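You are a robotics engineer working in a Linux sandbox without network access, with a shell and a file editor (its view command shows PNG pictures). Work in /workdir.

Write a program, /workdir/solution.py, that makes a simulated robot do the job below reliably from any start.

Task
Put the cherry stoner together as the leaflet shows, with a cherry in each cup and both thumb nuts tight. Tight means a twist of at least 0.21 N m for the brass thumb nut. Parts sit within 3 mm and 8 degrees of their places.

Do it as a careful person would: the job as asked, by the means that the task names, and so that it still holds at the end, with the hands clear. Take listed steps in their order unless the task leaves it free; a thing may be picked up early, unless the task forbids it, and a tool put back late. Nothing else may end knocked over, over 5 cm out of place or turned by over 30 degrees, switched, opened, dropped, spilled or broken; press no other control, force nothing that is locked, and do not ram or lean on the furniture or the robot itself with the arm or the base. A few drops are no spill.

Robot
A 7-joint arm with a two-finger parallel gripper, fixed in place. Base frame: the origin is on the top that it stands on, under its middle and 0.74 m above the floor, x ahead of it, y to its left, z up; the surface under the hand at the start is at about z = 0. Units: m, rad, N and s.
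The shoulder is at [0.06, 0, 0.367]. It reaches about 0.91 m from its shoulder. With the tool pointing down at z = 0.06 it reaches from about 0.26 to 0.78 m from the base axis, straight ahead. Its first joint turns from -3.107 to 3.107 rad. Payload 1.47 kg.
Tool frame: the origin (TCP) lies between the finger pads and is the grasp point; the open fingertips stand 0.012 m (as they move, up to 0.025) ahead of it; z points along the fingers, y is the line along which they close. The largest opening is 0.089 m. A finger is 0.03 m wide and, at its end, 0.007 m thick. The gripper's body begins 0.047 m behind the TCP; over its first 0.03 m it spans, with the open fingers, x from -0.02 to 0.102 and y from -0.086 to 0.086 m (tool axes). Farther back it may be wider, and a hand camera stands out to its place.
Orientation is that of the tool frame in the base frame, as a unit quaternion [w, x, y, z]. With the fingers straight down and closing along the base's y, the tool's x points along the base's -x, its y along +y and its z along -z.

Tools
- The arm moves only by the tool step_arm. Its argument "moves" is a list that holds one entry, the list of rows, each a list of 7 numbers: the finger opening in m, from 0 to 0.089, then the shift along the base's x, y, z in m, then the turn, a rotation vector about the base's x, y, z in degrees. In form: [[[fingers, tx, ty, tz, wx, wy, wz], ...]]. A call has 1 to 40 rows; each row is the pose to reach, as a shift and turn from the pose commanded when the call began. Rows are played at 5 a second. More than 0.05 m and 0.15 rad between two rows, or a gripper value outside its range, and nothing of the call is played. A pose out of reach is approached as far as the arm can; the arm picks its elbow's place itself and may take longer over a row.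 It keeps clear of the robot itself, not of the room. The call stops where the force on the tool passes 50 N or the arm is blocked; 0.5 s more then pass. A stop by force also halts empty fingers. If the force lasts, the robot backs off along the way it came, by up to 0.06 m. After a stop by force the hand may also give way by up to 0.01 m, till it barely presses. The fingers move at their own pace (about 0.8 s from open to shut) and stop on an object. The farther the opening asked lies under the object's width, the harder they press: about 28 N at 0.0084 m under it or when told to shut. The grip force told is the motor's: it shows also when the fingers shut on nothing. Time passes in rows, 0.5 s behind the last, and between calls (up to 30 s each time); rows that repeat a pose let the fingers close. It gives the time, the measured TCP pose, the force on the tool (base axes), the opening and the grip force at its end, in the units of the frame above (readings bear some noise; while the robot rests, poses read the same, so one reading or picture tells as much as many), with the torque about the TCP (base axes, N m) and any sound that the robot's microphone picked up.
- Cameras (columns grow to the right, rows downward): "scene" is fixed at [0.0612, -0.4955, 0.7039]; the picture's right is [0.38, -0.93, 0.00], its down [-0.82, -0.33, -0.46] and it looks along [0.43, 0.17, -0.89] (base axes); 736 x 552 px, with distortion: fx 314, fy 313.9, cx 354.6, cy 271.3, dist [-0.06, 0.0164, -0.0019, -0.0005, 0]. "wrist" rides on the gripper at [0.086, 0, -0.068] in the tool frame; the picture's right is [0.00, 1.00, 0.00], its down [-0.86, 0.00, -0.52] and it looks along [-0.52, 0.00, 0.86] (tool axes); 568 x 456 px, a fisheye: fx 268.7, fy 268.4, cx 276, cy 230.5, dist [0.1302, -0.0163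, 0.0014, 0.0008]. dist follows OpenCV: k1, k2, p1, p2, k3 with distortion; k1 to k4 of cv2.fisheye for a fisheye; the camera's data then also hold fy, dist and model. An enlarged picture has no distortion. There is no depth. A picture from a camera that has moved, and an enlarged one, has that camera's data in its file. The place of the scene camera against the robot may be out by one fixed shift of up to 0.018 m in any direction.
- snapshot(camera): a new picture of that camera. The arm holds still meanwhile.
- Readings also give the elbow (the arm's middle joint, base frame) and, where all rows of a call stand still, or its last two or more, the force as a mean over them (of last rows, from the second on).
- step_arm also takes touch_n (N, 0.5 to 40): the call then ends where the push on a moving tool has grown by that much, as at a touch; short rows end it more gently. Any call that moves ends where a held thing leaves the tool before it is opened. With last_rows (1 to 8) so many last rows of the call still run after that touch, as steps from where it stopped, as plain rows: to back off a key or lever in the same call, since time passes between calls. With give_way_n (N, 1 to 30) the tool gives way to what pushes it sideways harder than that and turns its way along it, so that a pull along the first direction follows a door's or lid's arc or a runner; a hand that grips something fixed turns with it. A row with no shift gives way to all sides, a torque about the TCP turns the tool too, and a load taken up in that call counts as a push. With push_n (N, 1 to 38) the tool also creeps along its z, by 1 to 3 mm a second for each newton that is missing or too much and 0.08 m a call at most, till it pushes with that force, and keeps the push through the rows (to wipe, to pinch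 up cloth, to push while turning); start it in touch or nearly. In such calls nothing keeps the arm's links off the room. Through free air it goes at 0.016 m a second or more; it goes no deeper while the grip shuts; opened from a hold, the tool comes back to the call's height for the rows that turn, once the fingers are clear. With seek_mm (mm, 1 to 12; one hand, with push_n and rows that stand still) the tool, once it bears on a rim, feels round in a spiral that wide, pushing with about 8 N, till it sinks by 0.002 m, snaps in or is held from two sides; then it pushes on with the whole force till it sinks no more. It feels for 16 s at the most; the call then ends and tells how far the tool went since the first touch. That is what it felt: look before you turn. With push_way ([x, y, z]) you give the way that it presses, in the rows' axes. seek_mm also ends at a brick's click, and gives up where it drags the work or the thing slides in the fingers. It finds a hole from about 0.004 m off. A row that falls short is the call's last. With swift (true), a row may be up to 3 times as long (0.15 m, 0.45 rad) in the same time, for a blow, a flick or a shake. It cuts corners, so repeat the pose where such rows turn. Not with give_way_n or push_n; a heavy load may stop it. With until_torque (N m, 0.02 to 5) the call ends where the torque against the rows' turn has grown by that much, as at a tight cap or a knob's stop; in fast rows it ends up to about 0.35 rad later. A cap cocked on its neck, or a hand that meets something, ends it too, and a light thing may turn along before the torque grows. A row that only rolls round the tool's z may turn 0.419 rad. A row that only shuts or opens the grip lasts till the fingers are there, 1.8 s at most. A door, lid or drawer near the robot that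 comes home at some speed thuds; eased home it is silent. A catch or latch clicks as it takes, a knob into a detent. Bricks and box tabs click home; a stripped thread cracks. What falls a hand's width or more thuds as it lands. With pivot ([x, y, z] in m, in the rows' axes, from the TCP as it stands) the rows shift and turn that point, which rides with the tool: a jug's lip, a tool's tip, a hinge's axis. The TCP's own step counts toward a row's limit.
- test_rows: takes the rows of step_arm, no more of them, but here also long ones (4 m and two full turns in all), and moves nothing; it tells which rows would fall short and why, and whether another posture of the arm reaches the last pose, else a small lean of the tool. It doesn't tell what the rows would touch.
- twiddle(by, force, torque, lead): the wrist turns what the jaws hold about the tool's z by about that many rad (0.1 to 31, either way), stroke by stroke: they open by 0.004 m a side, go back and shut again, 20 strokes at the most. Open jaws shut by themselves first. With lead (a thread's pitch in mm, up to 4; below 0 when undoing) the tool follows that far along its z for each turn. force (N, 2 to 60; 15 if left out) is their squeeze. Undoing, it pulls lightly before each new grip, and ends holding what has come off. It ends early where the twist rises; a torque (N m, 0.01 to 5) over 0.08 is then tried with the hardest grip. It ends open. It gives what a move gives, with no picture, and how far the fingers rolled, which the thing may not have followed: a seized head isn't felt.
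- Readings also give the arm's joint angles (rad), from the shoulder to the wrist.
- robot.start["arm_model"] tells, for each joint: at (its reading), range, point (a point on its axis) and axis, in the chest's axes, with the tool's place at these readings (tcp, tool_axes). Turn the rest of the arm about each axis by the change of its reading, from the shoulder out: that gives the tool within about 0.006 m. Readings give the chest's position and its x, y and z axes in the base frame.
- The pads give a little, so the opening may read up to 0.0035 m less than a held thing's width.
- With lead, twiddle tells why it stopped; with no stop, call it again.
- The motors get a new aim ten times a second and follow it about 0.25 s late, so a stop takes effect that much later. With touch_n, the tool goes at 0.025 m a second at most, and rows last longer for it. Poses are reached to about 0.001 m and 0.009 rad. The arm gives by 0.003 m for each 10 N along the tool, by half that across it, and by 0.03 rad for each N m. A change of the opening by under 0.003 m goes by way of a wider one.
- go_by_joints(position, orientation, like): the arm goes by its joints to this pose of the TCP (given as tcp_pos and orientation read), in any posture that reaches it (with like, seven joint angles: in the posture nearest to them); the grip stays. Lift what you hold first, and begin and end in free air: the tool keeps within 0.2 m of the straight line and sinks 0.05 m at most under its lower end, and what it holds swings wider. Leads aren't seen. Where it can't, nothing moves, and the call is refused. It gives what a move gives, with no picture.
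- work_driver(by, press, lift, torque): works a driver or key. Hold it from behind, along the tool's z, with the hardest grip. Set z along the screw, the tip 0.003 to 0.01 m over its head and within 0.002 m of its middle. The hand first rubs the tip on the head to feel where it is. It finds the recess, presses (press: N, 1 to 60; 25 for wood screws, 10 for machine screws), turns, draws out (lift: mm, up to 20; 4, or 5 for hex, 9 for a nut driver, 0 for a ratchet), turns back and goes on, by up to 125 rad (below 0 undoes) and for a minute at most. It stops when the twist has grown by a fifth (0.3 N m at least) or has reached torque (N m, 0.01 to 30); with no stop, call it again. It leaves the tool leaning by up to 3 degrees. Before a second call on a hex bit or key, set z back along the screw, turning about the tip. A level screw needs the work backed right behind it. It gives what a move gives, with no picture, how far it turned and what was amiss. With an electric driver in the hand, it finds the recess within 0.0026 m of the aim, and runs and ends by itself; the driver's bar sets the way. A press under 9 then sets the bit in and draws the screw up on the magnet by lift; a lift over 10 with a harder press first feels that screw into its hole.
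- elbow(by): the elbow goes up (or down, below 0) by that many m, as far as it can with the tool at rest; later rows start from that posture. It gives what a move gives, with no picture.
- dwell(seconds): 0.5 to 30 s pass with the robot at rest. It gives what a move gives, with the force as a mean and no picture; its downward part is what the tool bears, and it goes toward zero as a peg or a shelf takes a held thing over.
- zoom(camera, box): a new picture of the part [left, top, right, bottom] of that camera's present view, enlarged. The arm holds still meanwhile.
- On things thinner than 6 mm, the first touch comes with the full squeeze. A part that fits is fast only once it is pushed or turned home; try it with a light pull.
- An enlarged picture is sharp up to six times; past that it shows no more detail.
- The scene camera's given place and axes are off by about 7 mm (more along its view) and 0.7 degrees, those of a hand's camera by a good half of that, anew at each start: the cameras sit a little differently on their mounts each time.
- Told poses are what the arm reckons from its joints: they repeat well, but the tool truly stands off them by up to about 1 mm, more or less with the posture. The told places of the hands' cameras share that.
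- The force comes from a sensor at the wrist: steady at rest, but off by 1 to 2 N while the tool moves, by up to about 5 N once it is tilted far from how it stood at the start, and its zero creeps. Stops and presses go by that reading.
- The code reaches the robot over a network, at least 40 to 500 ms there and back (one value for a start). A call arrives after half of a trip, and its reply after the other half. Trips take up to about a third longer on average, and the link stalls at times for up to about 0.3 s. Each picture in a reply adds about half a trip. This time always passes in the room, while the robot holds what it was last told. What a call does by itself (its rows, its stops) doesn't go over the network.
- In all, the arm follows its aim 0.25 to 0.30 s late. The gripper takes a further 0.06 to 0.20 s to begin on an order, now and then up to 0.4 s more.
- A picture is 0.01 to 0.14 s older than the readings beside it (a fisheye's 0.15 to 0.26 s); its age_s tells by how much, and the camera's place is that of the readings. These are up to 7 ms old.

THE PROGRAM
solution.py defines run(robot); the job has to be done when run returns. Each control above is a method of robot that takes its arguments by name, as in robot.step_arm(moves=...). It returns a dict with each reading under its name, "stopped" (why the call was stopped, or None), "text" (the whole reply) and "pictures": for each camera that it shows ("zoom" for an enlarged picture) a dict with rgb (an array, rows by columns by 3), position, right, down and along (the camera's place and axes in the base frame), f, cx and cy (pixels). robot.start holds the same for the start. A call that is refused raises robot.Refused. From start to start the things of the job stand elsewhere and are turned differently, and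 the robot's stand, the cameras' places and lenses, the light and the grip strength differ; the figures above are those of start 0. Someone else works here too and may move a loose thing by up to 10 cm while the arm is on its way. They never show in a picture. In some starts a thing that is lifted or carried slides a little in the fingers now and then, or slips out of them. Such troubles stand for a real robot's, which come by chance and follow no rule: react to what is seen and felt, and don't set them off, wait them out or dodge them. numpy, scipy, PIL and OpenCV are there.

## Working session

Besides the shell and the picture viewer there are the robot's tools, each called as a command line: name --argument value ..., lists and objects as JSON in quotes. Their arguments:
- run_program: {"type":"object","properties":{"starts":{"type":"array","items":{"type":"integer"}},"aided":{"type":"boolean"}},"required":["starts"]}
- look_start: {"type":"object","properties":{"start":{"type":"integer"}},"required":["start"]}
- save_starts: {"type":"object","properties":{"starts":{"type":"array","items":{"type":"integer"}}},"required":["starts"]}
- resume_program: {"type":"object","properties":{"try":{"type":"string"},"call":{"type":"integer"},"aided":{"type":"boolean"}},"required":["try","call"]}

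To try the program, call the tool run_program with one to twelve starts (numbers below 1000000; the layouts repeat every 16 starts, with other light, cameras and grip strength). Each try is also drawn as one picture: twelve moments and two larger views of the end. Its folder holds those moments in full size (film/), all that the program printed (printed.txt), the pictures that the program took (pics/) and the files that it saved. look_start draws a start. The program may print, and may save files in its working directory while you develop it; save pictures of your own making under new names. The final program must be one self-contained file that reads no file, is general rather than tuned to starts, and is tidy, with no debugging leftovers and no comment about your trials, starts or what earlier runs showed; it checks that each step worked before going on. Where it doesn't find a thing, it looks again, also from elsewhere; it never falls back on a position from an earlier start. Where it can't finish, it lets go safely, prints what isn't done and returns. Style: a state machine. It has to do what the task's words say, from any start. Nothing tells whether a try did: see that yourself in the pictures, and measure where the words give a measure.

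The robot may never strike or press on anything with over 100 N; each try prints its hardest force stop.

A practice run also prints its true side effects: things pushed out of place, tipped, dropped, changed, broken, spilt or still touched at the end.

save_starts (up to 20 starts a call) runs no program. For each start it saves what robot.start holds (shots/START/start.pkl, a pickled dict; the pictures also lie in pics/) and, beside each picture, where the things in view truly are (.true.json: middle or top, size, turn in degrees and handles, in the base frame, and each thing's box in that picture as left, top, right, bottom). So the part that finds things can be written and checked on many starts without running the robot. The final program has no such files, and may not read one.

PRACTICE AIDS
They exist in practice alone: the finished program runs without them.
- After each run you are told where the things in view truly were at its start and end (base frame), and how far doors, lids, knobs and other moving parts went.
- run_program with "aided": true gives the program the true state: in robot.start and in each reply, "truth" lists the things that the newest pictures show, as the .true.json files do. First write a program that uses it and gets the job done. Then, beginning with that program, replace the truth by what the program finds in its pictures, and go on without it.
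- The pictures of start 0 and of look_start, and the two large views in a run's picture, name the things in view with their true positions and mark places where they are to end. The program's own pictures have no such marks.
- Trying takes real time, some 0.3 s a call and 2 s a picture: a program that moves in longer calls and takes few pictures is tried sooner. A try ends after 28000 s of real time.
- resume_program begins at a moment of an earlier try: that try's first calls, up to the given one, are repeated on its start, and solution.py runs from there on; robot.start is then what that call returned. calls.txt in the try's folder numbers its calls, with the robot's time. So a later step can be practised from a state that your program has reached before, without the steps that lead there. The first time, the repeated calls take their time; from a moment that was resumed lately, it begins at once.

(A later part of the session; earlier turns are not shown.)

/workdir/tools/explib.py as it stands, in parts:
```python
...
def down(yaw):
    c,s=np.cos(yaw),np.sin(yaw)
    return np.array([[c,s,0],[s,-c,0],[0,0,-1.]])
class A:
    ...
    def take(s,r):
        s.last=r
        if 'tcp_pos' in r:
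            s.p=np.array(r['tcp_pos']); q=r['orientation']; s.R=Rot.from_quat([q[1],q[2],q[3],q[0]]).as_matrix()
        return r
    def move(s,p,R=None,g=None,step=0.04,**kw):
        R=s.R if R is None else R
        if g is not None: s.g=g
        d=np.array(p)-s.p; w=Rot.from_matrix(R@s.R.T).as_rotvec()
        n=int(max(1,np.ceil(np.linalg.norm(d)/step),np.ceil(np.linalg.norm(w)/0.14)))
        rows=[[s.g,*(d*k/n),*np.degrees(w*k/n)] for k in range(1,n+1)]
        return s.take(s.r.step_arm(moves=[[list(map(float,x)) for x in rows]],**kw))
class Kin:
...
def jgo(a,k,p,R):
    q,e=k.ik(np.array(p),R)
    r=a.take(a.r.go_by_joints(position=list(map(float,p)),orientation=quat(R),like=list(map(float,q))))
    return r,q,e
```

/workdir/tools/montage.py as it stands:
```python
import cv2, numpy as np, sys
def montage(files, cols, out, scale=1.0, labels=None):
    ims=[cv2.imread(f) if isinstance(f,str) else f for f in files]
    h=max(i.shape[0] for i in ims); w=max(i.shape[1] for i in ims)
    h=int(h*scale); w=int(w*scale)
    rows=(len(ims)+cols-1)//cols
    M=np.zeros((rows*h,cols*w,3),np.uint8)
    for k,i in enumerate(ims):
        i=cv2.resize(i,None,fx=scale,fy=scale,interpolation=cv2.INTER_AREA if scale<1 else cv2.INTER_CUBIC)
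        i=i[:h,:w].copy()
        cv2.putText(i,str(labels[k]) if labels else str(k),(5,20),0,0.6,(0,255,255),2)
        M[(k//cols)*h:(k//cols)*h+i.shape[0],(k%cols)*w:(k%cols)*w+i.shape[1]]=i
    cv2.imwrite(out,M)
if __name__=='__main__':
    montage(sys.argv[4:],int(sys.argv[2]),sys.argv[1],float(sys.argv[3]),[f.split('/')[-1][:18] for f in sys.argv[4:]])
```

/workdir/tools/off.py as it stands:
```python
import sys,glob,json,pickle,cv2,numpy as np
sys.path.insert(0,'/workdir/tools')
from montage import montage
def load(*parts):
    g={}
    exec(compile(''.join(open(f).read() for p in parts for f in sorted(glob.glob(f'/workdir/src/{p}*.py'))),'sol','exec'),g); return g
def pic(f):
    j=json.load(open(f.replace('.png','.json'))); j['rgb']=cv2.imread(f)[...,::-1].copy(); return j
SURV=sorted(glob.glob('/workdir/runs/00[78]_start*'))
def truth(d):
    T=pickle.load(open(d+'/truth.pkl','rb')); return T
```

View /workdir/viz/a.png

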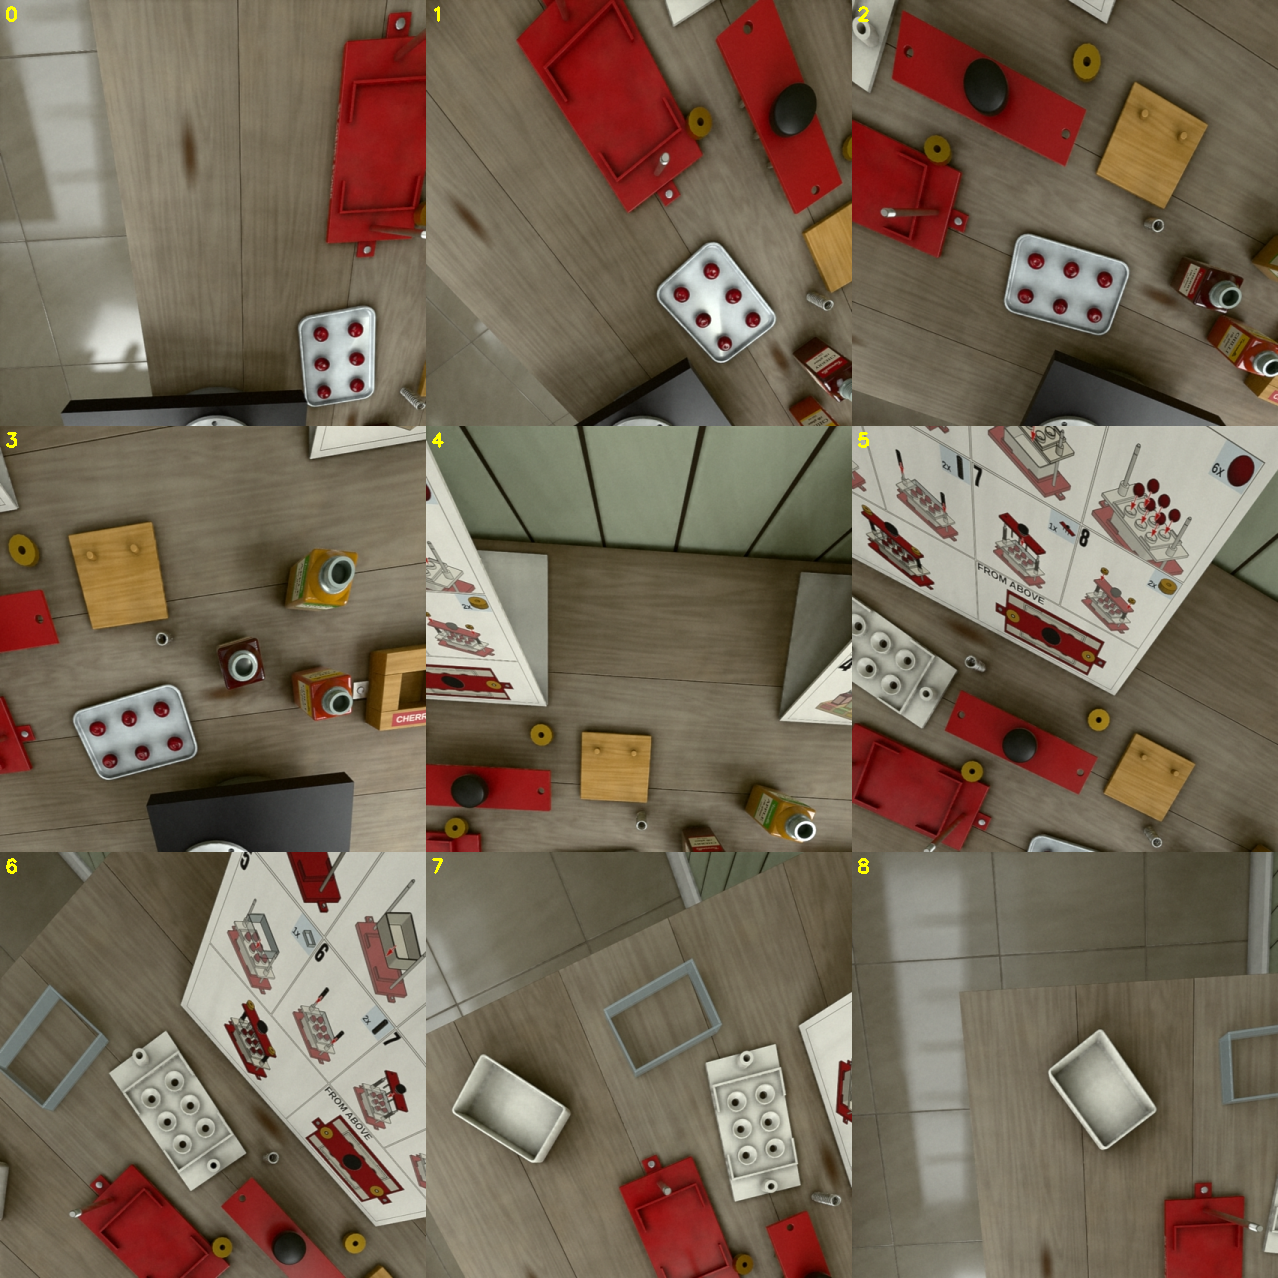

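```bash
cd /workdir && python3 - <<'E'
import sys; sys.path.insert(0,'tools')
from off import *
T=truth('runs/008_start21')
for t in T:
    print(t['name'],t['centre'],t['yaw'],t['tilt'])
s=pickle.load(open('shots/5/start.pkl','rb'))
print(s['arm_model']); print(s.keys()); print(s['text'])
E
cat runs/005_start5/printed.txt | head -50
```

```text
white stone tub [0.72, -0.179, 0.018] 52.0 0
white cup plate [0.549, -0.381, 0.012] 180.0 0
ripe cherry [0.209, -0.274, 0.014] 150.0 8
ripe cherry [0.165, -0.249, 0.014] -143.0 8
ripe cherry [0.122, -0.224, 0.014] -76.0 8
ripe cherry [0.238, -0.231, 0.014] -9.0 8
ripe cherry [0.194, -0.203, 0.014] 58.0 8
ripe cherry [0.148, -0.177, 0.014] 125.0 8
clear splash guard [0.752, -0.394, 0.014] -170.0 0
red punch head [0.31, -0.375, 0.038] 180.0 0
coil spring [0.315, -0.457, 0.025] 160.0 0
coil spring [0.082, -0.497, 0.037] 4.0 0
brass thumb nut [0.373, -0.445, 0.008] -29.0 0
brass thumb nut [0.009, -0.437, 0.008] -81.0 0
shallow cherry dish [0.179, -0.227, 0.006] 149.0 0
cherry glaze bottle [-0.005, -0.29, 0.064] -172.0 0
chilli glaze bottle [-0.105, -0.24, 0.064] -175.0 0
peg board [0.112, -0.458, 0.013] 143.0 0
stoner leaflet [0.44, -0.579, 0.133] 180.0 0
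{'at': [-0.93096, -0.28205, 0.09233, 2.29144, 0.02845, 1.13132, 2.28708], 'range': [[-3.05433, 3.05433], [-2.02458, 2.05949], [-3.05433, 3.05433], [-0.05236, 3.15905], [-3.05433, 3.05433], [-1.65806, 3.10669], [-3.05433, 3.05433]], 'point': [[0.06, 0.0, 0.0], [0.06, 0.0, 0.0], [0.0113, 0.0654, 0.2815], [0.0452, 0.028, 0.296], [0.272, -0.2291, 0.2203], [0.272, -0.2291, 0.2203], [0.322, -0.2864, 0.1233]], 'axis': [[0.0, 0.0, 1.0], [0.8022, 0.5971, 0.0], [-0.1661, 0.2232, 0.9605], [0.7459, 0.6656, -0.0257], [0.5943, -0.6824, -0.4256], [0.7541, 0.6568, 0.0], [-0.0001, 0.0001, -1.0]], 'slides': [False, False, False, False, False, False, False], 'tcp': [0.3219, -0.2864, -0.0265], 'tool_axes': [[-1.0, -0.0003, 0.0001], [-0.0003, 1.0, 0.0001], [-0.0001, 0.0001, -1.0]]}
dict_keys(['stopped', 'text', 't', 'tcp_pos', 'orientation', 'force', 'torque', 'finger_gap', 'gripper_force', 'joint angles', 'elbow', 'chest position', 'chest axes', 'pictures', 'arm_model'])
t: 0.0
tcp_pos: [0.3219, -0.2864, 0.3404]
orientation: [0.0, 0.0, 1.0, 0.0]
force: [0.0, 0.0, 0.0]
torque: [0.0, 0.0, 0.0]
finger_gap: 0.0888
gripper_force: 0.0
joint angles: [-0.93, -0.283, 0.093, 2.292, 0.028, 1.131, 2.286]
elbow: [0.045, 0.0281, 0.6632]
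chest position: [-0.0003, -0.0001, 0.367]
chest axes: [[1.0, 0.0, 0.0], [0.0, 1.0, 0.0], [0.0, 0.0, 1.0]]
(array([ 0.3219323 , -0.28608837,  0.34064931]), array([[-9.99994994e-01, -3.16055067e-03, -1.51057753e-04],
       [-3.16041886e-03,  9.99994632e-01, -8.64983728e-04],
       [ 1.53790767e-04, -8.64501992e-04, -9.99999614e-01]]))
t: 3.4
tcp_pos: [0.4198, -0.1496, 0.3001]
orientation: [-0.001, 0.98, -0.199, 0.002]
force: [0.0, -0.3, -0.3]
torque: [0.05, 0.01, 0.0]
finger_gap: 0.0888
gripper_force: 0.0
joint angles: [-0.421, -0.237, 0.023, 2.372, 0.009, 1.005, 0.0]
elbow: [0.0441, 0.0091, 0.6641]
chest position: [-0.0003, -0.0001, 0.367]
chest axes: [[1.0, 0.0, 0.0], [0.0, 1.0, 0.0], [0.0, 0.0, 1.0]] [-3.94487505e-01 -2.33888241e-01  0.00000000e+00  2.36806304e+00
  1.03879913e-04  1.00737191e+00  5.61819047e-03] 5.067615554548136e-06
base 0 0 [0.4777, -0.2198, 0.2561] [-0.44, 0.093, -0.044, 2.145, 0.0, 0.908, -0.485] [-0.0008  0.0001 -0.0004]
base 0.8 0 [0.4666, -0.1931, 0.2561] [-0.435, 0.024, -0.009, 2.227, -0.002, 0.892, -1.241] [-0.0004 -0.0005  0.0005]
base 1.6 0 [0.4393, -0.1826, 0.2553] [-0.421, -0.066, -0.028, 2.335, 0.002, 0.874, -2.047] [-0.0002  0.0004 -0.0002]
base 1.6 -0.4 [0.4364, -0.1054, 0.2257] [-0.335, -0.126, 0.227, 2.532, -0.553, 0.754, -1.297] [ 0.0001 -0.0001  0.0003]
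base 0 -0.4 [0.5548, -0.2196, 0.2242] [-0.389, 0.654, 0.042, 1.391, -0.157, 1.477, -0.311] [-0.0002 -0.0002  0.0004]
base -0.8 0 [0.4664, -0.2474, 0.2561] [-0.463, 0.106, -0.087, 2.128, 0.014, 0.913, 0.244] [-0.0005 -0.0002 -0.0001]
base -1.6 0 [0.4389, -0.2573, 0.2559] [-0.45, 0.049, -0.147, 2.201, 0.005, 0.892, 1.002] [-0.0004 -0.0003 -0.0003]
base -2.4 0 [0.4126, -0.2455, 0.2564] [-0.447, -0.042, -0.161, 2.306, -0.012, 0.876, 1.805] [-0.0009 -0.0007 -0.0006]
base -2.4 -0.3 [0.3686, -0.2864, 0.235] [-0.555, -0.012, -0.321, 2.353, 0.398, 0.86, 1.251] [-0.0004  0.     -0.0005]
plate -2.4 0 [0.5266, -0.4004, 0.1977] [-0.496, 0.637, -0.272, 1.552, 0.188, 0.979, 1.574] [-0.0012 -0.0009  0.    ]
plate -1.0 0.3 [0.5341, -0.3574, 0.1985] [-0.527, 0.414, -0.105, 1.984, -0.148, 0.476, 0.506] [ 0.0001 -0.0006  0.0001]
plate 0 0 [0.5784, -0.382, 0.198] [-0.754, 0.737, 0.166, 1.368, -0.127, 1.052, -0.562] [-0.0004 -0.0007 -0.0008]
plate 1.0 0 [0.5657, -0.3562, 0.197] [-0.915, 0.67, 0.387, 1.529, -0.279, 0.998, -1.452] [-0.0011 -0.0007 -0.0004]
plate 1.6 0 [0.5473, -0.3516, 0.1971] [-1.026, 0.634, 0.497, 1.623, -0.347, 0.974, -2.014] [-0.0008 -0.0001 -0.0005]
plate 1.6 -0.3 [0.547, -0.2967, 0.1813] [-0.822, 0.468, 0.372, 1.934, -0.656, 0.723, -1.609] [-0.001  -0.0001 -0.0004]
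head 1.4 -0.3 [0.3244, -0.2924, 0.2102] [-1.009, -0.147, 0.255, 2.625, -0.438, 0.529, -1.794] [0.0001 0.0002 0.0005]
head 1.4 0 [0.3154, -0.3455, 0.2279] [-1.025, 0.01, 0.093, 2.334, -0.009, 0.801, -2.323] [-0.0002 -0.0002  0.0008]
head 0 0 [0.3388, -0.3756, 0.2277] [-0.946, 0.124, 0.014, 2.197, -0.005, 0.82, -0.925] [-0.0003 -0.0003 -0.    ]
head -1.0 0.3 [0.2949, -0.3527, 0.2284] [-1.082, -0.154, 0.105, 2.635, 0.042, 0.361, -0.017] [ 0.0002  0.0003 -0.0004]
head -3 0 [0.2811, -0.3787, 0.2272] [-1.213, 0.04, 0.169, 2.302, -0.003, 0.805, 1.958] [-0.0005 -0.0002  0.0004]
spring -3 0 [0.2818, -0.4621, 0.217] [-1.311, 0.278, 0.197, 2.03, -0.07, 0.84, 1.925] [-0.0008  0.0003 -0.0002]
spring -1 0.4 [0.2901, -0.418, 0.2143] [-1.396, 0.03, 0.332, 2.543, 0.089, 0.168, -0.147] [ 0.0001 -0.0002  0.0003]
spring 0 0 [0.3482, -0.4572, 0.2165] [-1.422, 0.394, 0.454, 1.904, -0.213, 0.892, -0.864] [-0.0003  0.0002 -0.0001]
spring 1.3 0.1 [0.3191, -0.4444, 0.2197] [-1.696, 0.401, 0.693, 1.937, -0.227, 0.967, -2.204] [ 0.0003 -0.0001  0.0007]
nut 1.3 0.1 [0.3769, -0.4311, 0.2091] [-1.56, 0.492, 0.675, 1.852, -0.269, 0.979, -2.075] [-0.0009 -0.0007 -0.0002]
nut 0 0 [0.4067, -0.4448, 0.2069] [-1.26, 0.473, 0.4, 1.81, -0.232, 0.899, -0.754] [-0.0003 -0.0003 -0.0001]
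nut -1 0.4 [0.3483, -0.4067, 0.2044] [-1.169, 0.119, 0.199, 2.464, -0.164, 0.168, 0.18] [ 0.0004  0.0004 -0.0002]
dish -1 0 [0.1973, -0.255, 0.2063] [-1.241, -0.435, 0.183, 2.834, 0.108, 0.735, -0.155] [ 0.0002 -0.0006  0.0006]
dish 0 0 [0.2126, -0.227, 0.2072] [-1.016, -0.497, 0.044, 2.882, 0.024, 0.759, -0.993] [-0.0004  0.0001 -0.0005]
dish -2 0 [0.1651, -0.258, 0.2065] [-1.497, -0.501, 0.351, 2.866, 0.239, 0.763, 0.637] [-0.0002  0.0002 -0.0003]
tub -2 0 [0.7091, -0.202, 0.1988] [-0.618, 0.958, 0.571, 1.091, -0.494, 1.22, 1.916] [-0.0007 -0.     -0.0004]
tub -2.8 0 [0.6959, -0.1877, 0.1982] [-0.597, 0.867, 0.494, 1.225, -0.407, 1.148, 2.716] [-0.     -0.0001 -0.0002]
tub 1.5 0 [0.7093, -0.1704, 0.1989] [0.363, 1.431, -1.592, 1.098, 1.459, 1.653, 3.063] [-0.      0.0004  0.0002]
tub 2.4 -0.3 [0.6629, -0.1266, 0.1829] [0.881, 1.559, -1.635, 1.759, 1.585, 1.337, 2.997] [-0.0001 -0.0004 -0.0004]
guard 2.2 -0.1 [0.6906, -0.2388, 0.2021] [0.452, 1.534, -1.695, 1.372, 1.578, 1.499, 3.058] [-0.     -0.0002  0.0004]
```

look_start --start 5

```text
t: 0.0
tcp_pos: [0.3219, -0.2864, 0.3404]
orientation: [0.0, 0.0, 1.0, 0.0]
force: [0.0, 0.0, 0.0]
torque: [0.0, 0.0, 0.0]
finger_gap: 0.0888
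gripper_force: 0.0
joint angles: [-0.93, -0.283, 0.093, 2.292, 0.028, 1.131, 2.286]
elbow: [0.045, 0.0281, 0.6632]
chest position: [-0.0003, -0.0001, 0.367]
chest axes: [[1.0, 0.0, 0.0], [0.0, 1.0, 0.0], [0.0, 0.0, 1.0]]
pictures: runs/009_start5/pics/000_scene.png, runs/009_start5/pics/000_wrist.png
```

View /workdir/runs/009_start5/pics/000_scene.png

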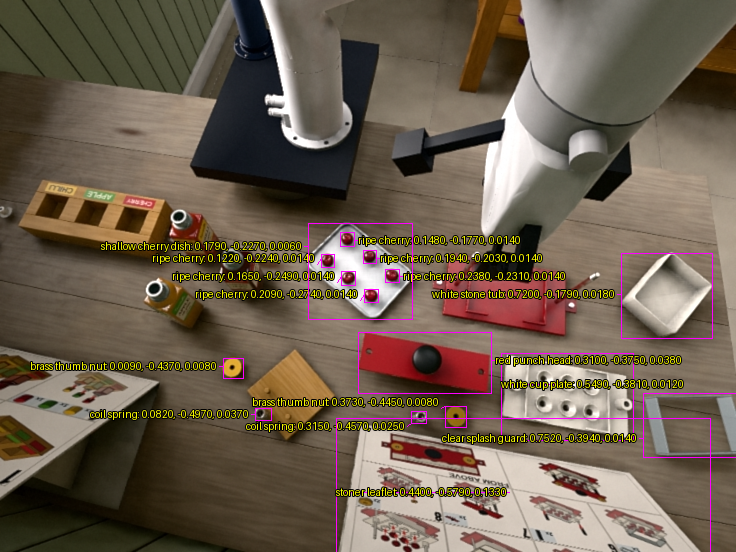

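```bash
cd /workdir && python3 - <<'E'
import sys; sys.path.insert(0,'tools')
from off import *
F=sorted(glob.glob('runs/005_start5/pics/*zoom.png'))
montage([F[i] for i in (0,3,10,14,15,20,21,24,26,28,31,35)],4,'/workdir/viz/a.png',0.62)
E
```

```text
(no output)
```

View /workdir/viz/a.png

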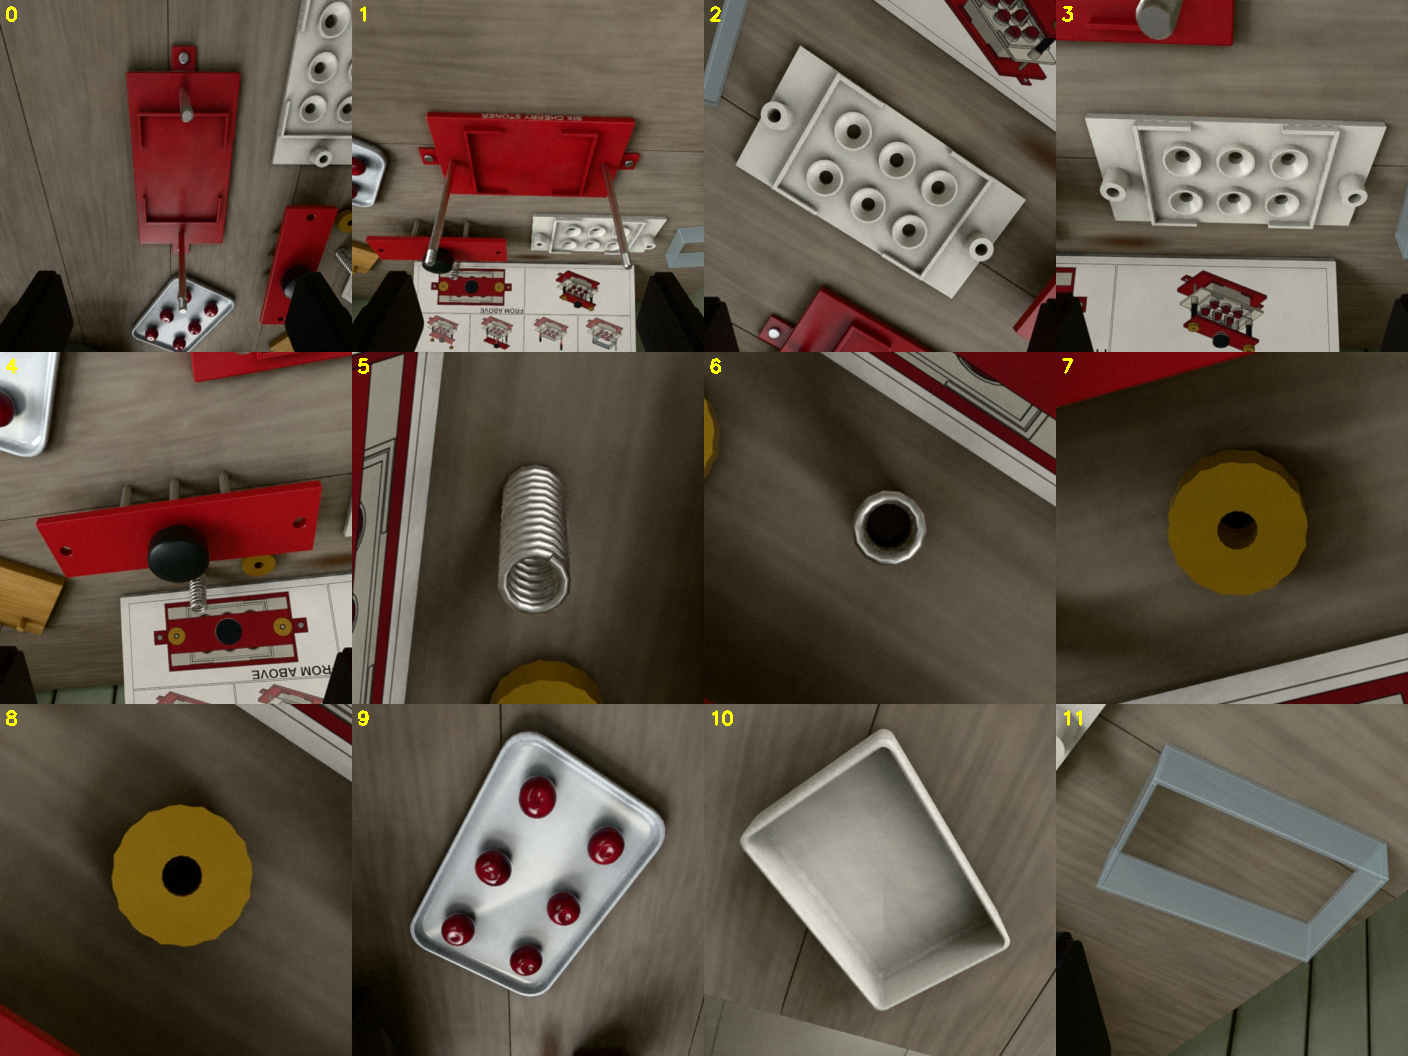

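```bash
cd /workdir && cat > tools/exp2.py <<'E'
def brief(tag,a):
    r=a.last; print(tag,'t',r['t'],np.round(a.p*1000,1),'F',r.get('force'),'T',r.get('torque'),'gap',r['finger_gap'],r['gripper_force'],r['stopped'],[l for l in r['text'].split('\n') if not l.split(':')[0] in('t','tcp_pos','orientation','force','torque','finger_gap','gripper_force','joint angles','elbow','chest position','chest axes','mean force')])
def fine(a,p,R,**kw):
    a.move(p,R,**kw)
    for i in range(2):
        if np.linalg.norm(a.p-p)>0.0004: a.move(p,R)
def grip(a,g,n=1):
    a.g=g; return a.take(a.r.step_arm(moves=[[[g,0,0,0,0,0,0]]*n]))
def shot(a,box=(96,40,456,400)):
    a.take(a.r.dwell(seconds=0.5)); return a.r.zoom(camera='wrist',box=list(box))
Z=np.array([0,0,1.]); B=np.array([0.4384,-0.2249,0])
def pick(a,k,tag,p,R,g0,g1,high=0.22):
    p=np.array(p); jgo(a,k,[p[0],p[1],high],R); a.move(p+0.05*Z,R,g=g0); fine(a,p+0.03*Z,R); a.move(p,R,step=0.005,touch_n=4); brief(tag+' down',a)
    grip(a,g1,2); brief(tag+' shut',a); a.move(a.p+0.02*Z,R,step=0.01); a.move([p[0],p[1],high],R); shot(a); brief(tag+' lifted',a)
def place(a,k,tag,p,R,g1,above,high=0.22,touch=4):
    p=np.array(p); jgo(a,k,[p[0],p[1],high],R); fine(a,p+above*Z,R); shot(a); brief(tag+' above',a); a.move(p-0.003*Z,R,step=0.003,touch_n=touch); brief(tag+' in (want %.1f)'%(p[2]*1000),a); shot(a)
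    grip(a,g1,2); a.move([a.p[0],a.p[1],high],R,step=0.02); shot(a); brief(tag+' left',a)
E
cat tools/explib.py tools/exp2.py > solution.py && cat >> solution.py <<'E'
def run(robot):
    a=A(robot); k=Kin(robot.start)
    y=np.radians(52)
    pick(a,k,'tub',[0.72-0.0427*np.sin(y),-0.179+0.0427*np.cos(y),0.039],down(y),0.025,0.0)
    place(a,k,'tub',B+[0,0.0427,0.049],down(0),0.010,0.015)
    R=down(np.pi/2)
    pick(a,k,'plate',[0.549,-0.381,0.032],R,0.032,0.0)
    place(a,k,'plate',B+[0,0,0.078],R,0.032,0.105)
E
```

```text
(no output)
```

run_program --starts '[5]'

```text
start 5: the program ran to its end; ended at 72 s after 48 calls; force stops 0; side effects: none; picture: runs/010_start5/film.png
truly, at the start (base frame, m): white stone tub middle [0.72, -0.179, 0.018], turned 52.0 degrees; white cup plate middle [0.549, -0.381, 0.012], turned 180.0 degrees; ripe cherry middle [0.209, -0.274, 0.014], turned 150.0 degrees; ripe cherry middle [0.165, -0.249, 0.014], turned -143.0 degrees; ripe cherry middle [0.122, -0.224, 0.014], turned -76.0 degrees; ripe cherry middle [0.238, -0.231, 0.014], turned -9.0 degrees; ripe cherry middle [0.194, -0.203, 0.014], turned 58.0 degrees; ripe cherry middle [0.148, -0.177, 0.014], turned 125.0 degrees; clear splash guard middle [0.752, -0.394, 0.014], turned -170.0 degrees; red punch head middle [0.31, -0.375, 0.038], turned 180.0 degrees; coil spring middle [0.315, -0.457, 0.025], turned 160.0 degrees; coil spring middle [0.082, -0.497, 0.037], turned 4.0 degrees; brass thumb nut middle [0.373, -0.445, 0.008], turned -29.0 degrees; brass thumb nut middle [0.009, -0.437, 0.008], turned -81.0 degrees; shallow cherry dish middle [0.179, -0.227, 0.006], turned 149.0 degrees; stoner leaflet middle [0.44, -0.579, 0.133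], turned 180.0 degrees
truly, at the end (base frame, m): white stone tub middle [0.439, -0.224, 0.032], turned 0.0 degrees; white cup plate middle [0.475, -0.368, 0.012], turned 179.0 degrees; ripe cherry middle [0.209, -0.274, 0.014], turned 150.0 degrees; ripe cherry middle [0.165, -0.249, 0.014], turned -143.0 degrees; ripe cherry middle [0.122, -0.224, 0.014], turned -76.0 degrees; ripe cherry middle [0.238, -0.231, 0.014], turned -9.0 degrees; ripe cherry middle [0.194, -0.203, 0.014], turned 58.0 degrees; ripe cherry middle [0.148, -0.177, 0.014], turned 125.0 degrees; clear splash guard middle [0.752, -0.394, 0.014], turned -170.0 degrees; red punch head middle [0.31, -0.375, 0.038], turned 180.0 degrees; coil spring middle [0.315, -0.457, 0.025], turned 160.0 degrees; coil spring middle [0.082, -0.497, 0.037], turned 4.0 degrees; brass thumb nut middle [0.373, -0.445, 0.008], turned -29.0 degrees; brass thumb nut middle [0.009, -0.437, 0.008], turned -81.0 degrees; shallow cherry dish middle [0.179, -0.227, 0.006], turned 149.0 degrees; stoner leaflet middle [0.44, -0.579, 0.133], turned 180.0 degrees
tub down t 11.5 [ 686.3 -151.8   39.3] F [0.1, 0.2, 0.1] T [-0.02, 0.0, 0.0] gap 0.0252 0.1 None ["joints allow a turn about the tool's z of: [4.712, -2.269]"]
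tub shut t 13.0 [ 686.  -152.2   39.2] F [0.4, 0.2, 0.0] T [-0.04, 0.05, 0.0] gap 0.0027 21.2 None ["joints allow a turn about the tool's z of: [4.712, -2.269]"]
tub lifted t 17.6 [ 686.5 -152.5  219.5] F [-0.2, 0.2, -1.1] T [-0.01, -0.01, 0.0] gap 0.0027 21.0 None []
tub above t 25.1 [ 438.6 -182.2   64.3] F [0.0, 0.2, -0.9] T [0.01, -0.01, 0.0] gap 0.0027 21.1 None []
tub in (want 49.0) t 27.1 [ 438.7 -182.2   57.3] F [-0.4, -0.4, -0.1] T [-0.04, 0.03, -0.01] gap 0.0027 21.6 stopped in row 5: the force on the tool changed by as much as was asked; the commanded pose now lies on the row's line, as far along as the tool got ["joints allow a turn about the tool's z of: [4.363, -3.491]", "stopped in row 5: the force on the tool changed by as much as was asked; the commanded pose now lies on the row's line, as far along as the tool got"]
tub left t 33.6 [ 438.5 -182.3  219.9] F [-0.1, 0.1, -0.3] T [-0.02, 0.0, -0.01] gap 0.01 0.2 None []
plate down t 43.5 [ 550.1 -380.8   48.6] F [0.1, -0.3, -0.3] T [0.04, 0.01, -0.01] gap 0.032 0.0 stopped in row 5: the force on the tool changed by as much as was asked; the commanded pose now lies on the row's line, as far along as the tool got ["joints allow a turn about the tool's z of: [5.76, -1.222]", "stopped in row 5: the force on the tool changed by as much as was asked; the commanded pose now lies on the row's line, as far along as the tool got"]
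plate shut t 45.1 [ 549.2 -381.3   48.5] F [0.0, 0.0, -0.2] T [0.0, -0.01, 0.0] gap 0.0 19.3 None ["joints allow a turn about the tool's z of: [5.76, -1.222]"]
plate lifted t 49.4 [ 548.6 -381.   219.9] F [-0.2, -0.4, -0.2] T [0.06, -0.03, -0.01] gap 0.0 20.3 None []
plate above t 55.8 [ 438.3 -225.1  183.3] F [0.0, -0.2, 0.0] T [0.03, 0.0, 0.0] gap 0.0 19.6 None []
plate in (want 78.0) t 64.3 [ 438.3 -224.5   74.5] F [0.2, -0.4, 0.0] T [0.05, 0.03, 0.0] gap 0.0 19.7 None ["joints allow a turn about the tool's z of: [5.934, -1.745]"]
plate left t 71.2 [ 438.1 -224.2  220. ] F [0.2, -0.2, -0.2] T [0.03, 0.03, 0.0] gap 0.032 0.1 None []
```

```bash
cd /workdir && python3 tools/montage.py viz/a.png 4 0.6 runs/010_start5/pics/*zoom.png; cat runs/010_start5/calls.txt | cut -c1-150 | head -30
```

```text
1 4.7 s go_by_joints
2 6.4 s step_arm
3 7.5 s step_arm
4 8.5 s step_arm
5 9.5 s step_arm
6 11.5 s step_arm
7 13.0 s step_arm
8 14.4 s step_arm
9 16.4 s step_arm
10 17.6 s dwell
11 17.8 s zoom
12 20.3 s go_by_joints
13 21.8 s step_arm
14 22.8 s step_arm
15 23.8 s step_arm
16 25.1 s dwell
17 25.3 s zoom
18 27.1 s step_arm
19 28.4 s dwell
20 28.6 s zoom
21 29.9 s step_arm
22 32.4 s step_arm
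23 33.6 s dwell
24 33.9 s zoom
25 36.9 s go_by_joints
26 38.7 s step_arm
27 39.8 s step_arm
28 40.7 s step_arm
29 41.7 s step_arm
30 43.5 s step_arm
```

View /workdir/viz/a.png

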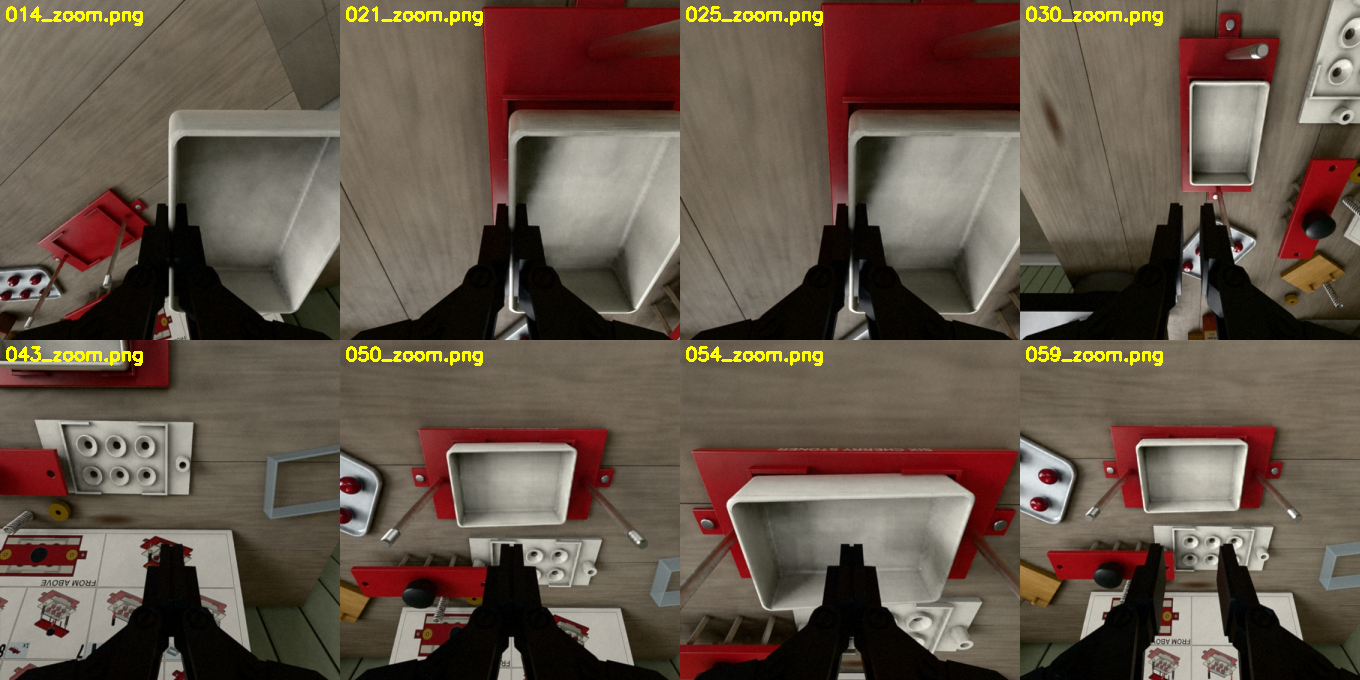

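```bash
cd /workdir && cat tools/explib.py tools/exp2.py > solution.py && cat >> solution.py <<'E'
def run(robot):
    a=A(robot); a.take(robot.dwell(seconds=0.5)) ; a.g=0.0
    R=down(0); cmd=a.p.copy(); cw=Rot.from_matrix(a.R@R.T).as_rotvec()
    def row(d,w=(0,0,0),n=1,**kw):
        nonlocal cmd,cw
        d=np.array(d)/1000; w=np.array(w)/1000
        a.take(robot.step_arm(moves=[[[0.0,*(d*k/n),*np.degrees(w*k/n)] for k in range(1,n+1)]],**kw)); cmd=cmd+d; cw=cw+w
        print(d*1000,w*1000,'err',np.round((a.p-cmd)*1000,1),np.round((Rot.from_matrix(a.R@R.T).as_rotvec()-cw)*1000,0),a.last['t'])
    row((0,0,30),n=2)
    for i in range(4): row((0,0,-4))
    for i in range(3): row((0.3,0,0))
    for i in range(3): row((0,-0.3,0))
    for i in range(3): row((0,0,0),(0,0,3))
    for i in range(2): row((0,0,0))
    a.take(robot.dwell(seconds=2)); row((0,0,0))
    row((-0.9,0.9,0),(0,0,-9))
    row((0,0,-18),n=4)
    shot(a,(150,40,560,450))
    a.take(robot.step_arm(moves=[[[0.0,0,0,0,0,0,0]]*3],push_n=8,seek_mm=3)); brief('seek',a); print(a.last['text'])
    shot(a,(150,40,560,450))
E
```

```text
(no output)
```

resume_program --try "010_start5" --call 17

```text
start 5: the program ran to its end; ended at 60 s after 26 calls; force stops 0; side effects: cs tub is still touched; picture: runs/011_start5/film.png
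truly, at the start (base frame, m): white stone tub middle [0.72, -0.179, 0.018], turned 52.0 degrees; white cup plate middle [0.549, -0.381, 0.012], turned 180.0 degrees; ripe cherry middle [0.209, -0.274, 0.014], turned 150.0 degrees; ripe cherry middle [0.165, -0.249, 0.014], turned -143.0 degrees; ripe cherry middle [0.122, -0.224, 0.014], turned -76.0 degrees; ripe cherry middle [0.238, -0.231, 0.014], turned -9.0 degrees; ripe cherry middle [0.194, -0.203, 0.014], turned 58.0 degrees; ripe cherry middle [0.148, -0.177, 0.014], turned 125.0 degrees; clear splash guard middle [0.752, -0.394, 0.014], turned -170.0 degrees; red punch head middle [0.31, -0.375, 0.038], turned 180.0 degrees; coil spring middle [0.315, -0.457, 0.025], turned 160.0 degrees; coil spring middle [0.082, -0.497, 0.037], turned 4.0 degrees; brass thumb nut middle [0.373, -0.445, 0.008], turned -29.0 degrees; brass thumb nut middle [0.009, -0.437, 0.008], turned -81.0 degrees; shallow cherry dish middle [0.179, -0.227, 0.006], turned 149.0 degrees; stoner leaflet middle [0.44, -0.579, 0.133], turned 180.0 degrees
truly, at the end (base frame, m): white stone tub middle [0.441, -0.224, 0.028], turned 0.0 degrees; white cup plate middle [0.549, -0.381, 0.012], turned 180.0 degrees; ripe cherry middle [0.209, -0.274, 0.014], turned 150.0 degrees; ripe cherry middle [0.165, -0.249, 0.014], turned -143.0 degrees; ripe cherry middle [0.122, -0.224, 0.014], turned -76.0 degrees; ripe cherry middle [0.238, -0.231, 0.014], turned -9.0 degrees; ripe cherry middle [0.194, -0.203, 0.014], turned 58.0 degrees; ripe cherry middle [0.148, -0.177, 0.014], turned 125.0 degrees; clear splash guard middle [0.752, -0.394, 0.014], turned -170.0 degrees; red punch head middle [0.31, -0.375, 0.038], turned 180.0 degrees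; coil spring middle [0.315, -0.457, 0.025], turned 160.0 degrees; coil spring middle [0.082, -0.497, 0.037], turned 4.0 degrees; brass thumb nut middle [0.373, -0.445, 0.008], turned -29.0 degrees; brass thumb nut middle [0.009, -0.437, 0.008], turned -81.0 degrees; shallow cherry dish middle [0.179, -0.227, 0.006], turned 149.0 degrees; stoner leaflet middle [0.44, -0.579, 0.133], turned 180.0 degrees
[ 0.  0. 30.] [0. 0. 0.] err [ 0.3  0.3 -0.4] [ 8. -2. -2.] 27.9
[ 0.  0. -4.] [0. 0. 0.] err [0.7 0.  0.1] [ 8. -2. -0.] 28.9
[ 0.  0. -4.] [0. 0. 0.] err [0.7 0.2 0.3] [ 8. -2. -0.] 29.9
[ 0.  0. -4.] [0. 0. 0.] err [0.7 0.1 0.6] [ 8. -2. -0.] 30.9
[ 0.  0. -4.] [0. 0. 0.] err [0.8 0.  0. ] [ 8. -2. -0.] 31.9
[0.3 0.  0. ] [0. 0. 0.] err [0.3 0.1 0.1] [ 8. -2. -0.] 32.9
[0.3 0.  0. ] [0. 0. 0.] err [-0.   0.1  0.1] [ 8. -2. -0.] 33.8
[0.3 0.  0. ] [0. 0. 0.] err [-0.3  0.1  0.1] [ 8. -2. -0.] 34.8
[ 0.  -0.3  0. ] [0. 0. 0.] err [-0.  -0.5 -0.2] [ 8. -2. -2.] 35.7
[ 0.  -0.3  0. ] [0. 0. 0.] err [-0.  -0.1 -0.1] [ 8. -2. -0.] 36.7
[ 0.  -0.3  0. ] [0. 0. 0.] err [-0.   0.2 -0.1] [ 8. -2. -0.] 37.6
[0. 0. 0.] [0. 0. 3.] err [-0.   0.2 -0.1] [ 8. -2. -3.] 38.6
[0. 0. 0.] [0. 0. 3.] err [-0.   0.2 -0.1] [ 8. -2. -6.] 39.6
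[0. 0. 0.] [0. 0. 3.] err [-0.   0.2 -0.4] [10. -2. -1.] 40.6
[0. 0. 0.] [0. 0. 0.] err [-0.   0.2 -0.4] [10. -2. -1.] 41.5
[0. 0. 0.] [0. 0. 0.] err [-0.   0.2 -0.4] [10. -2. -1.] 42.5
[0. 0. 0.] [0. 0. 0.] err [-0.   0.2 -0.4] [10. -2. -1.] 46.2
[-0.9  0.9  0. ] [ 0.  0. -9.] err [ 0.6  0.1 -0.5] [10. -2. -2.] 47.2
[  0.   0. -18.] [0. 0. 0.] err [ 0.2 -0.4  0. ] [10. -2. -0.] 48.8
seek t 58.6 [ 441.3 -181.4   48.6] F [-0.5, -0.2, 0.6] T [0.01, -0.02, 0.0] gap 0.0027 20.9 stopped in row 3: it sank and bears again, or is held from two sides; the commanded pose is now the measured one ["joints allow a turn about the tool's z of: [4.363, -3.491]", 'the tool went since the first touch: [0.0022, 0.0008, -0.0074]', 'stopped in row 3: it sank and bears again, or is held from two sides; the commanded pose is now the measured one']
t: 58.6
tcp_pos: [0.4413, -0.1814, 0.0486]
orientation: [0.003, 1.0, -0.001, 0.008]
force: [-0.5, -0.2, 0.6]
mean force: [-0.72, -0.37, 6.25]
torque: [0.01, -0.02, 0.0]
finger_gap: 0.0027
gripper_force: 20.9
joint angles: [-0.436, 0.468, -0.005, 2.414, 0.017, 0.244, -0.457]
elbow: [0.2219, -0.0761, 0.605]
joints allow a turn about the tool's z of: [4.363, -3.491]
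the tool went since the first touch: [0.0022, 0.0008, -0.0074]
chest position: [-0.0003, -0.0001, 0.367]
chest axes: [[1.0, 0.0, 0.0], [0.0, 1.0, 0.0], [0.0, 0.0, 1.0]]
stopped in row 3: it sank and bears again, or is held from two sides; the commanded pose is now the measured one
```

```bash
cd /workdir && ls runs/011_start5/pics; python3 tools/montage.py viz/a.png 2 1.2 $(ls runs/011_start5/pics/*zoom.png | tail -2); cat tools/m2.py | head -70
```

```text
022_zoom.json
022_zoom.png
049_zoom.json
049_zoom.png
054_zoom.json
054_zoom.png
import sys; sys.path.insert(0,'/workdir/tools')
from metro import *
from montage import montage
F=sorted(glob.glob('/workdir/runs/005_start5/pics/*zoom.png')); VS=[V(f) for f in F]
# feature bundle for the hand-eye start
sift=cv2.SIFT_create(1500,contrastThreshold=0.015); K=[sift.detectAndCompute(cv2.cvtColor(v.bgr,cv2.COLOR_BGR2GRAY),None) for v in VS[:20]]
M=[]
for i in range(20):
  for j in range(i):
    m=cv2.BFMatcher().knnMatch(K[i][1],K[j][1],k=2); m=[a for a,b in m if a.distance<0.7*b.distance]
    if len(m)>4: M.append((i,j,np.array([K[i][0][a.queryIdx].pt for a in m]),np.array([K[j][0][a.trainIdx].pt for a in m])))
def res(h):
    o=[]
    for v in VS[:20]: v.set(h)
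    for i,j,a,b in M:
        da=np.c_[(a-VS[i].c)/VS[i].f,np.ones(len(a))]@VS[i].R.T; db=np.c_[(b-VS[j].c)/VS[j].f,np.ones(len(a))]@VS[j].R.T
        n=np.cross(da,db); n/=np.linalg.norm(n,axis=1)[:,None]; o.append(n@(VS[i].p-VS[j].p)*1000)
    return np.concatenate(o)
h=np.zeros(6)
for fs in(3,1,0.3): h=least_squares(res,h,loss='cauchy',f_scale=fs,x_scale=1e-3).x; print(np.round(h*1000,2),np.median(np.abs(res(h))),len(res(h)))
def base(d):
    s=S(); s.box(-d['L'],d['L'],-d['W'],d['W'],d['z0'],d['H'])
    for sg in(-1,1):
        s.box(sg*d['L'],sg*d['tl'],-d['tw'],d['tw'],d['z0'],d['th'],n=4)
        s.cyl(sg*d['px'],0,d['pr'],d['H'],d['ph']-0.012,n=10); s.cyl(sg*d['px'],0,d['tr'],d['ph']-0.011,d['ph']-0.003,n=4); s.circle(sg*d['px'],0,d['ph'],d['cr'],12)
        s.box(sg*d['rx0'],sg*d['rx1'],-d['ry1'],d['ry1'],d['H'],d['rh'],n=5,bottom=False)
        for sy in(-1,1): s.box(sg*d['rx2'],sg*d['rx0'],sy*d['ry0'],sy*d['ry1'],d['H'],d['rh'],n=3,bottom=False)
    return s
def plate(d):
    s=S(); s.box(-d['L'],d['L'],-d['W'],d['W'],0,d['H'])
    for sg in(-1,1):
        s.cyl(sg*d['px'],0,d['br'],d['H'],d['bh'],n=4); s.circle(sg*d['px'],0,d['bh'],d['br']); s.circle(sg*d['px'],0,d['bh'],d['hr'])
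        s.box(sg*d['rx0'],sg*d['rx1'],-d['ry1'],d['ry1'],d['H'],d['rh'],n=5,bottom=False)
        for sy in(-1,1): s.box(sg*d['rx2'],sg*d['rx0'],sy*d['ry0'],sy*d['ry1'],d['H'],d['rh'],n=3,bottom=False)
        for i in(-1,0,1):
            s.circle(i*d['cx'],sg*d['cy'],d['ch'],d['cr']); s.circle(i*d['cx'],sg*d['cy'],d['cz'],d['chr'],10)
    return s
def head(d):
    s=S(); s.box(-d['L'],d['L'],-d['W'],d['W'],d['z0'],d['H'])
    for sg in(-1,1): s.circle(sg*d['px'],0,d['H'],d['hr'])
    s.cyl(0,0,d['kr'],0.06,0.07,n=4)
    return s
def tub(d):
    s=S()
    for sg in(-1,1):
        for L,W,z in((d['L'],d['W'],d['H']),(d['L']-d['t'],d['W']-d['t'],d['H']),(d['L0'],d['W0'],0.0)):
            s.line([-L+.008,sg*W,z],[L-.008,sg*W,z]); s.line([sg*L,-W+.008,z],[sg*L,W-.008,z])
        s.box(sg*(d['L']-d['t']),sg*d['L0'],-d['W'],d['W'],0,d['H'],edges=False); s.box(-d['L'],d['L'],sg*(d['W']-d['t']),sg*d['W0'],0,d['H'],edges=False)
    return s
def nut(d):
    s=S(); s.cyl(0,0,d['r'],0,d['H']); s.circle(0,0,d['H'],d['r'],32); s.circle(0,0,0,d['r'],32); s.circle(0,0,d['H'],d['hr']); return s
B=dict(x=0.4395,y=-0.2255,yaw=0,z0=0,L=.105,W=.055,H=.01,tl=.13,tw=.011,th=.004,px=.09,pr=.004,tr=.004,ph=.144,cr=.003,rx0=.0655,rx1=.068,ry0=.0455,ry1=.048,rx2=.033,rh=.016)
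Pl=dict(x=.549,y=-.381,yaw=0,L=.1,W=.048,H=.004,px=.09,br=.009,bh=.024,hr=.0045,rx0=.0655,rx1=.068,ry0=.0455,ry1=.048,rx2=.033,rh=.01,cx=.036,cy=.019,ch=.012,cr=.013,cz=.005,chr=.005)
Hd=dict(x=.31,y=-.375,yaw=0,L=.1,W=.029,z0=.038,H=.045,px=.09,hr=.0045,kr=.02)
Tb=dict(x=.72,y=-.179,yaw=np.radians(52),L=.064,W=.044,H=.036,t=.0025,L0=.064,W0=.044)
Nt=dict(x=.373,y=-.445,yaw=0,r=.015,H=.015,hr=.004)
xy=['x','y','yaw']
h=solve([(base,B,xy+['L','W'],VS[:9]),(plate,Pl,xy,VS[9:15]),(head,Hd,xy,VS[15:20])],h,False,(10,6,4))
h=solve([(base,B,[k for k in B if k!='z0'],VS[:9]),(plate,Pl,list(Pl),VS[9:15]),(head,Hd,list(Hd),VS[15:20])],h,True,(6,4,3,2,2))
solve([(tub,Tb,list(Tb),VS[30:34]),(nut,Nt,['x','y','r','H','hr'],VS[24:27])],h,False,(8,5,3,2,2))
montage([draw(base,B,VS[3],h),draw(plate,Pl,VS[14],h),draw(head,Hd,VS[15],h),draw(tub,Tb,VS[30],h)],2,'/workdir/viz/a.png',0.8)
```

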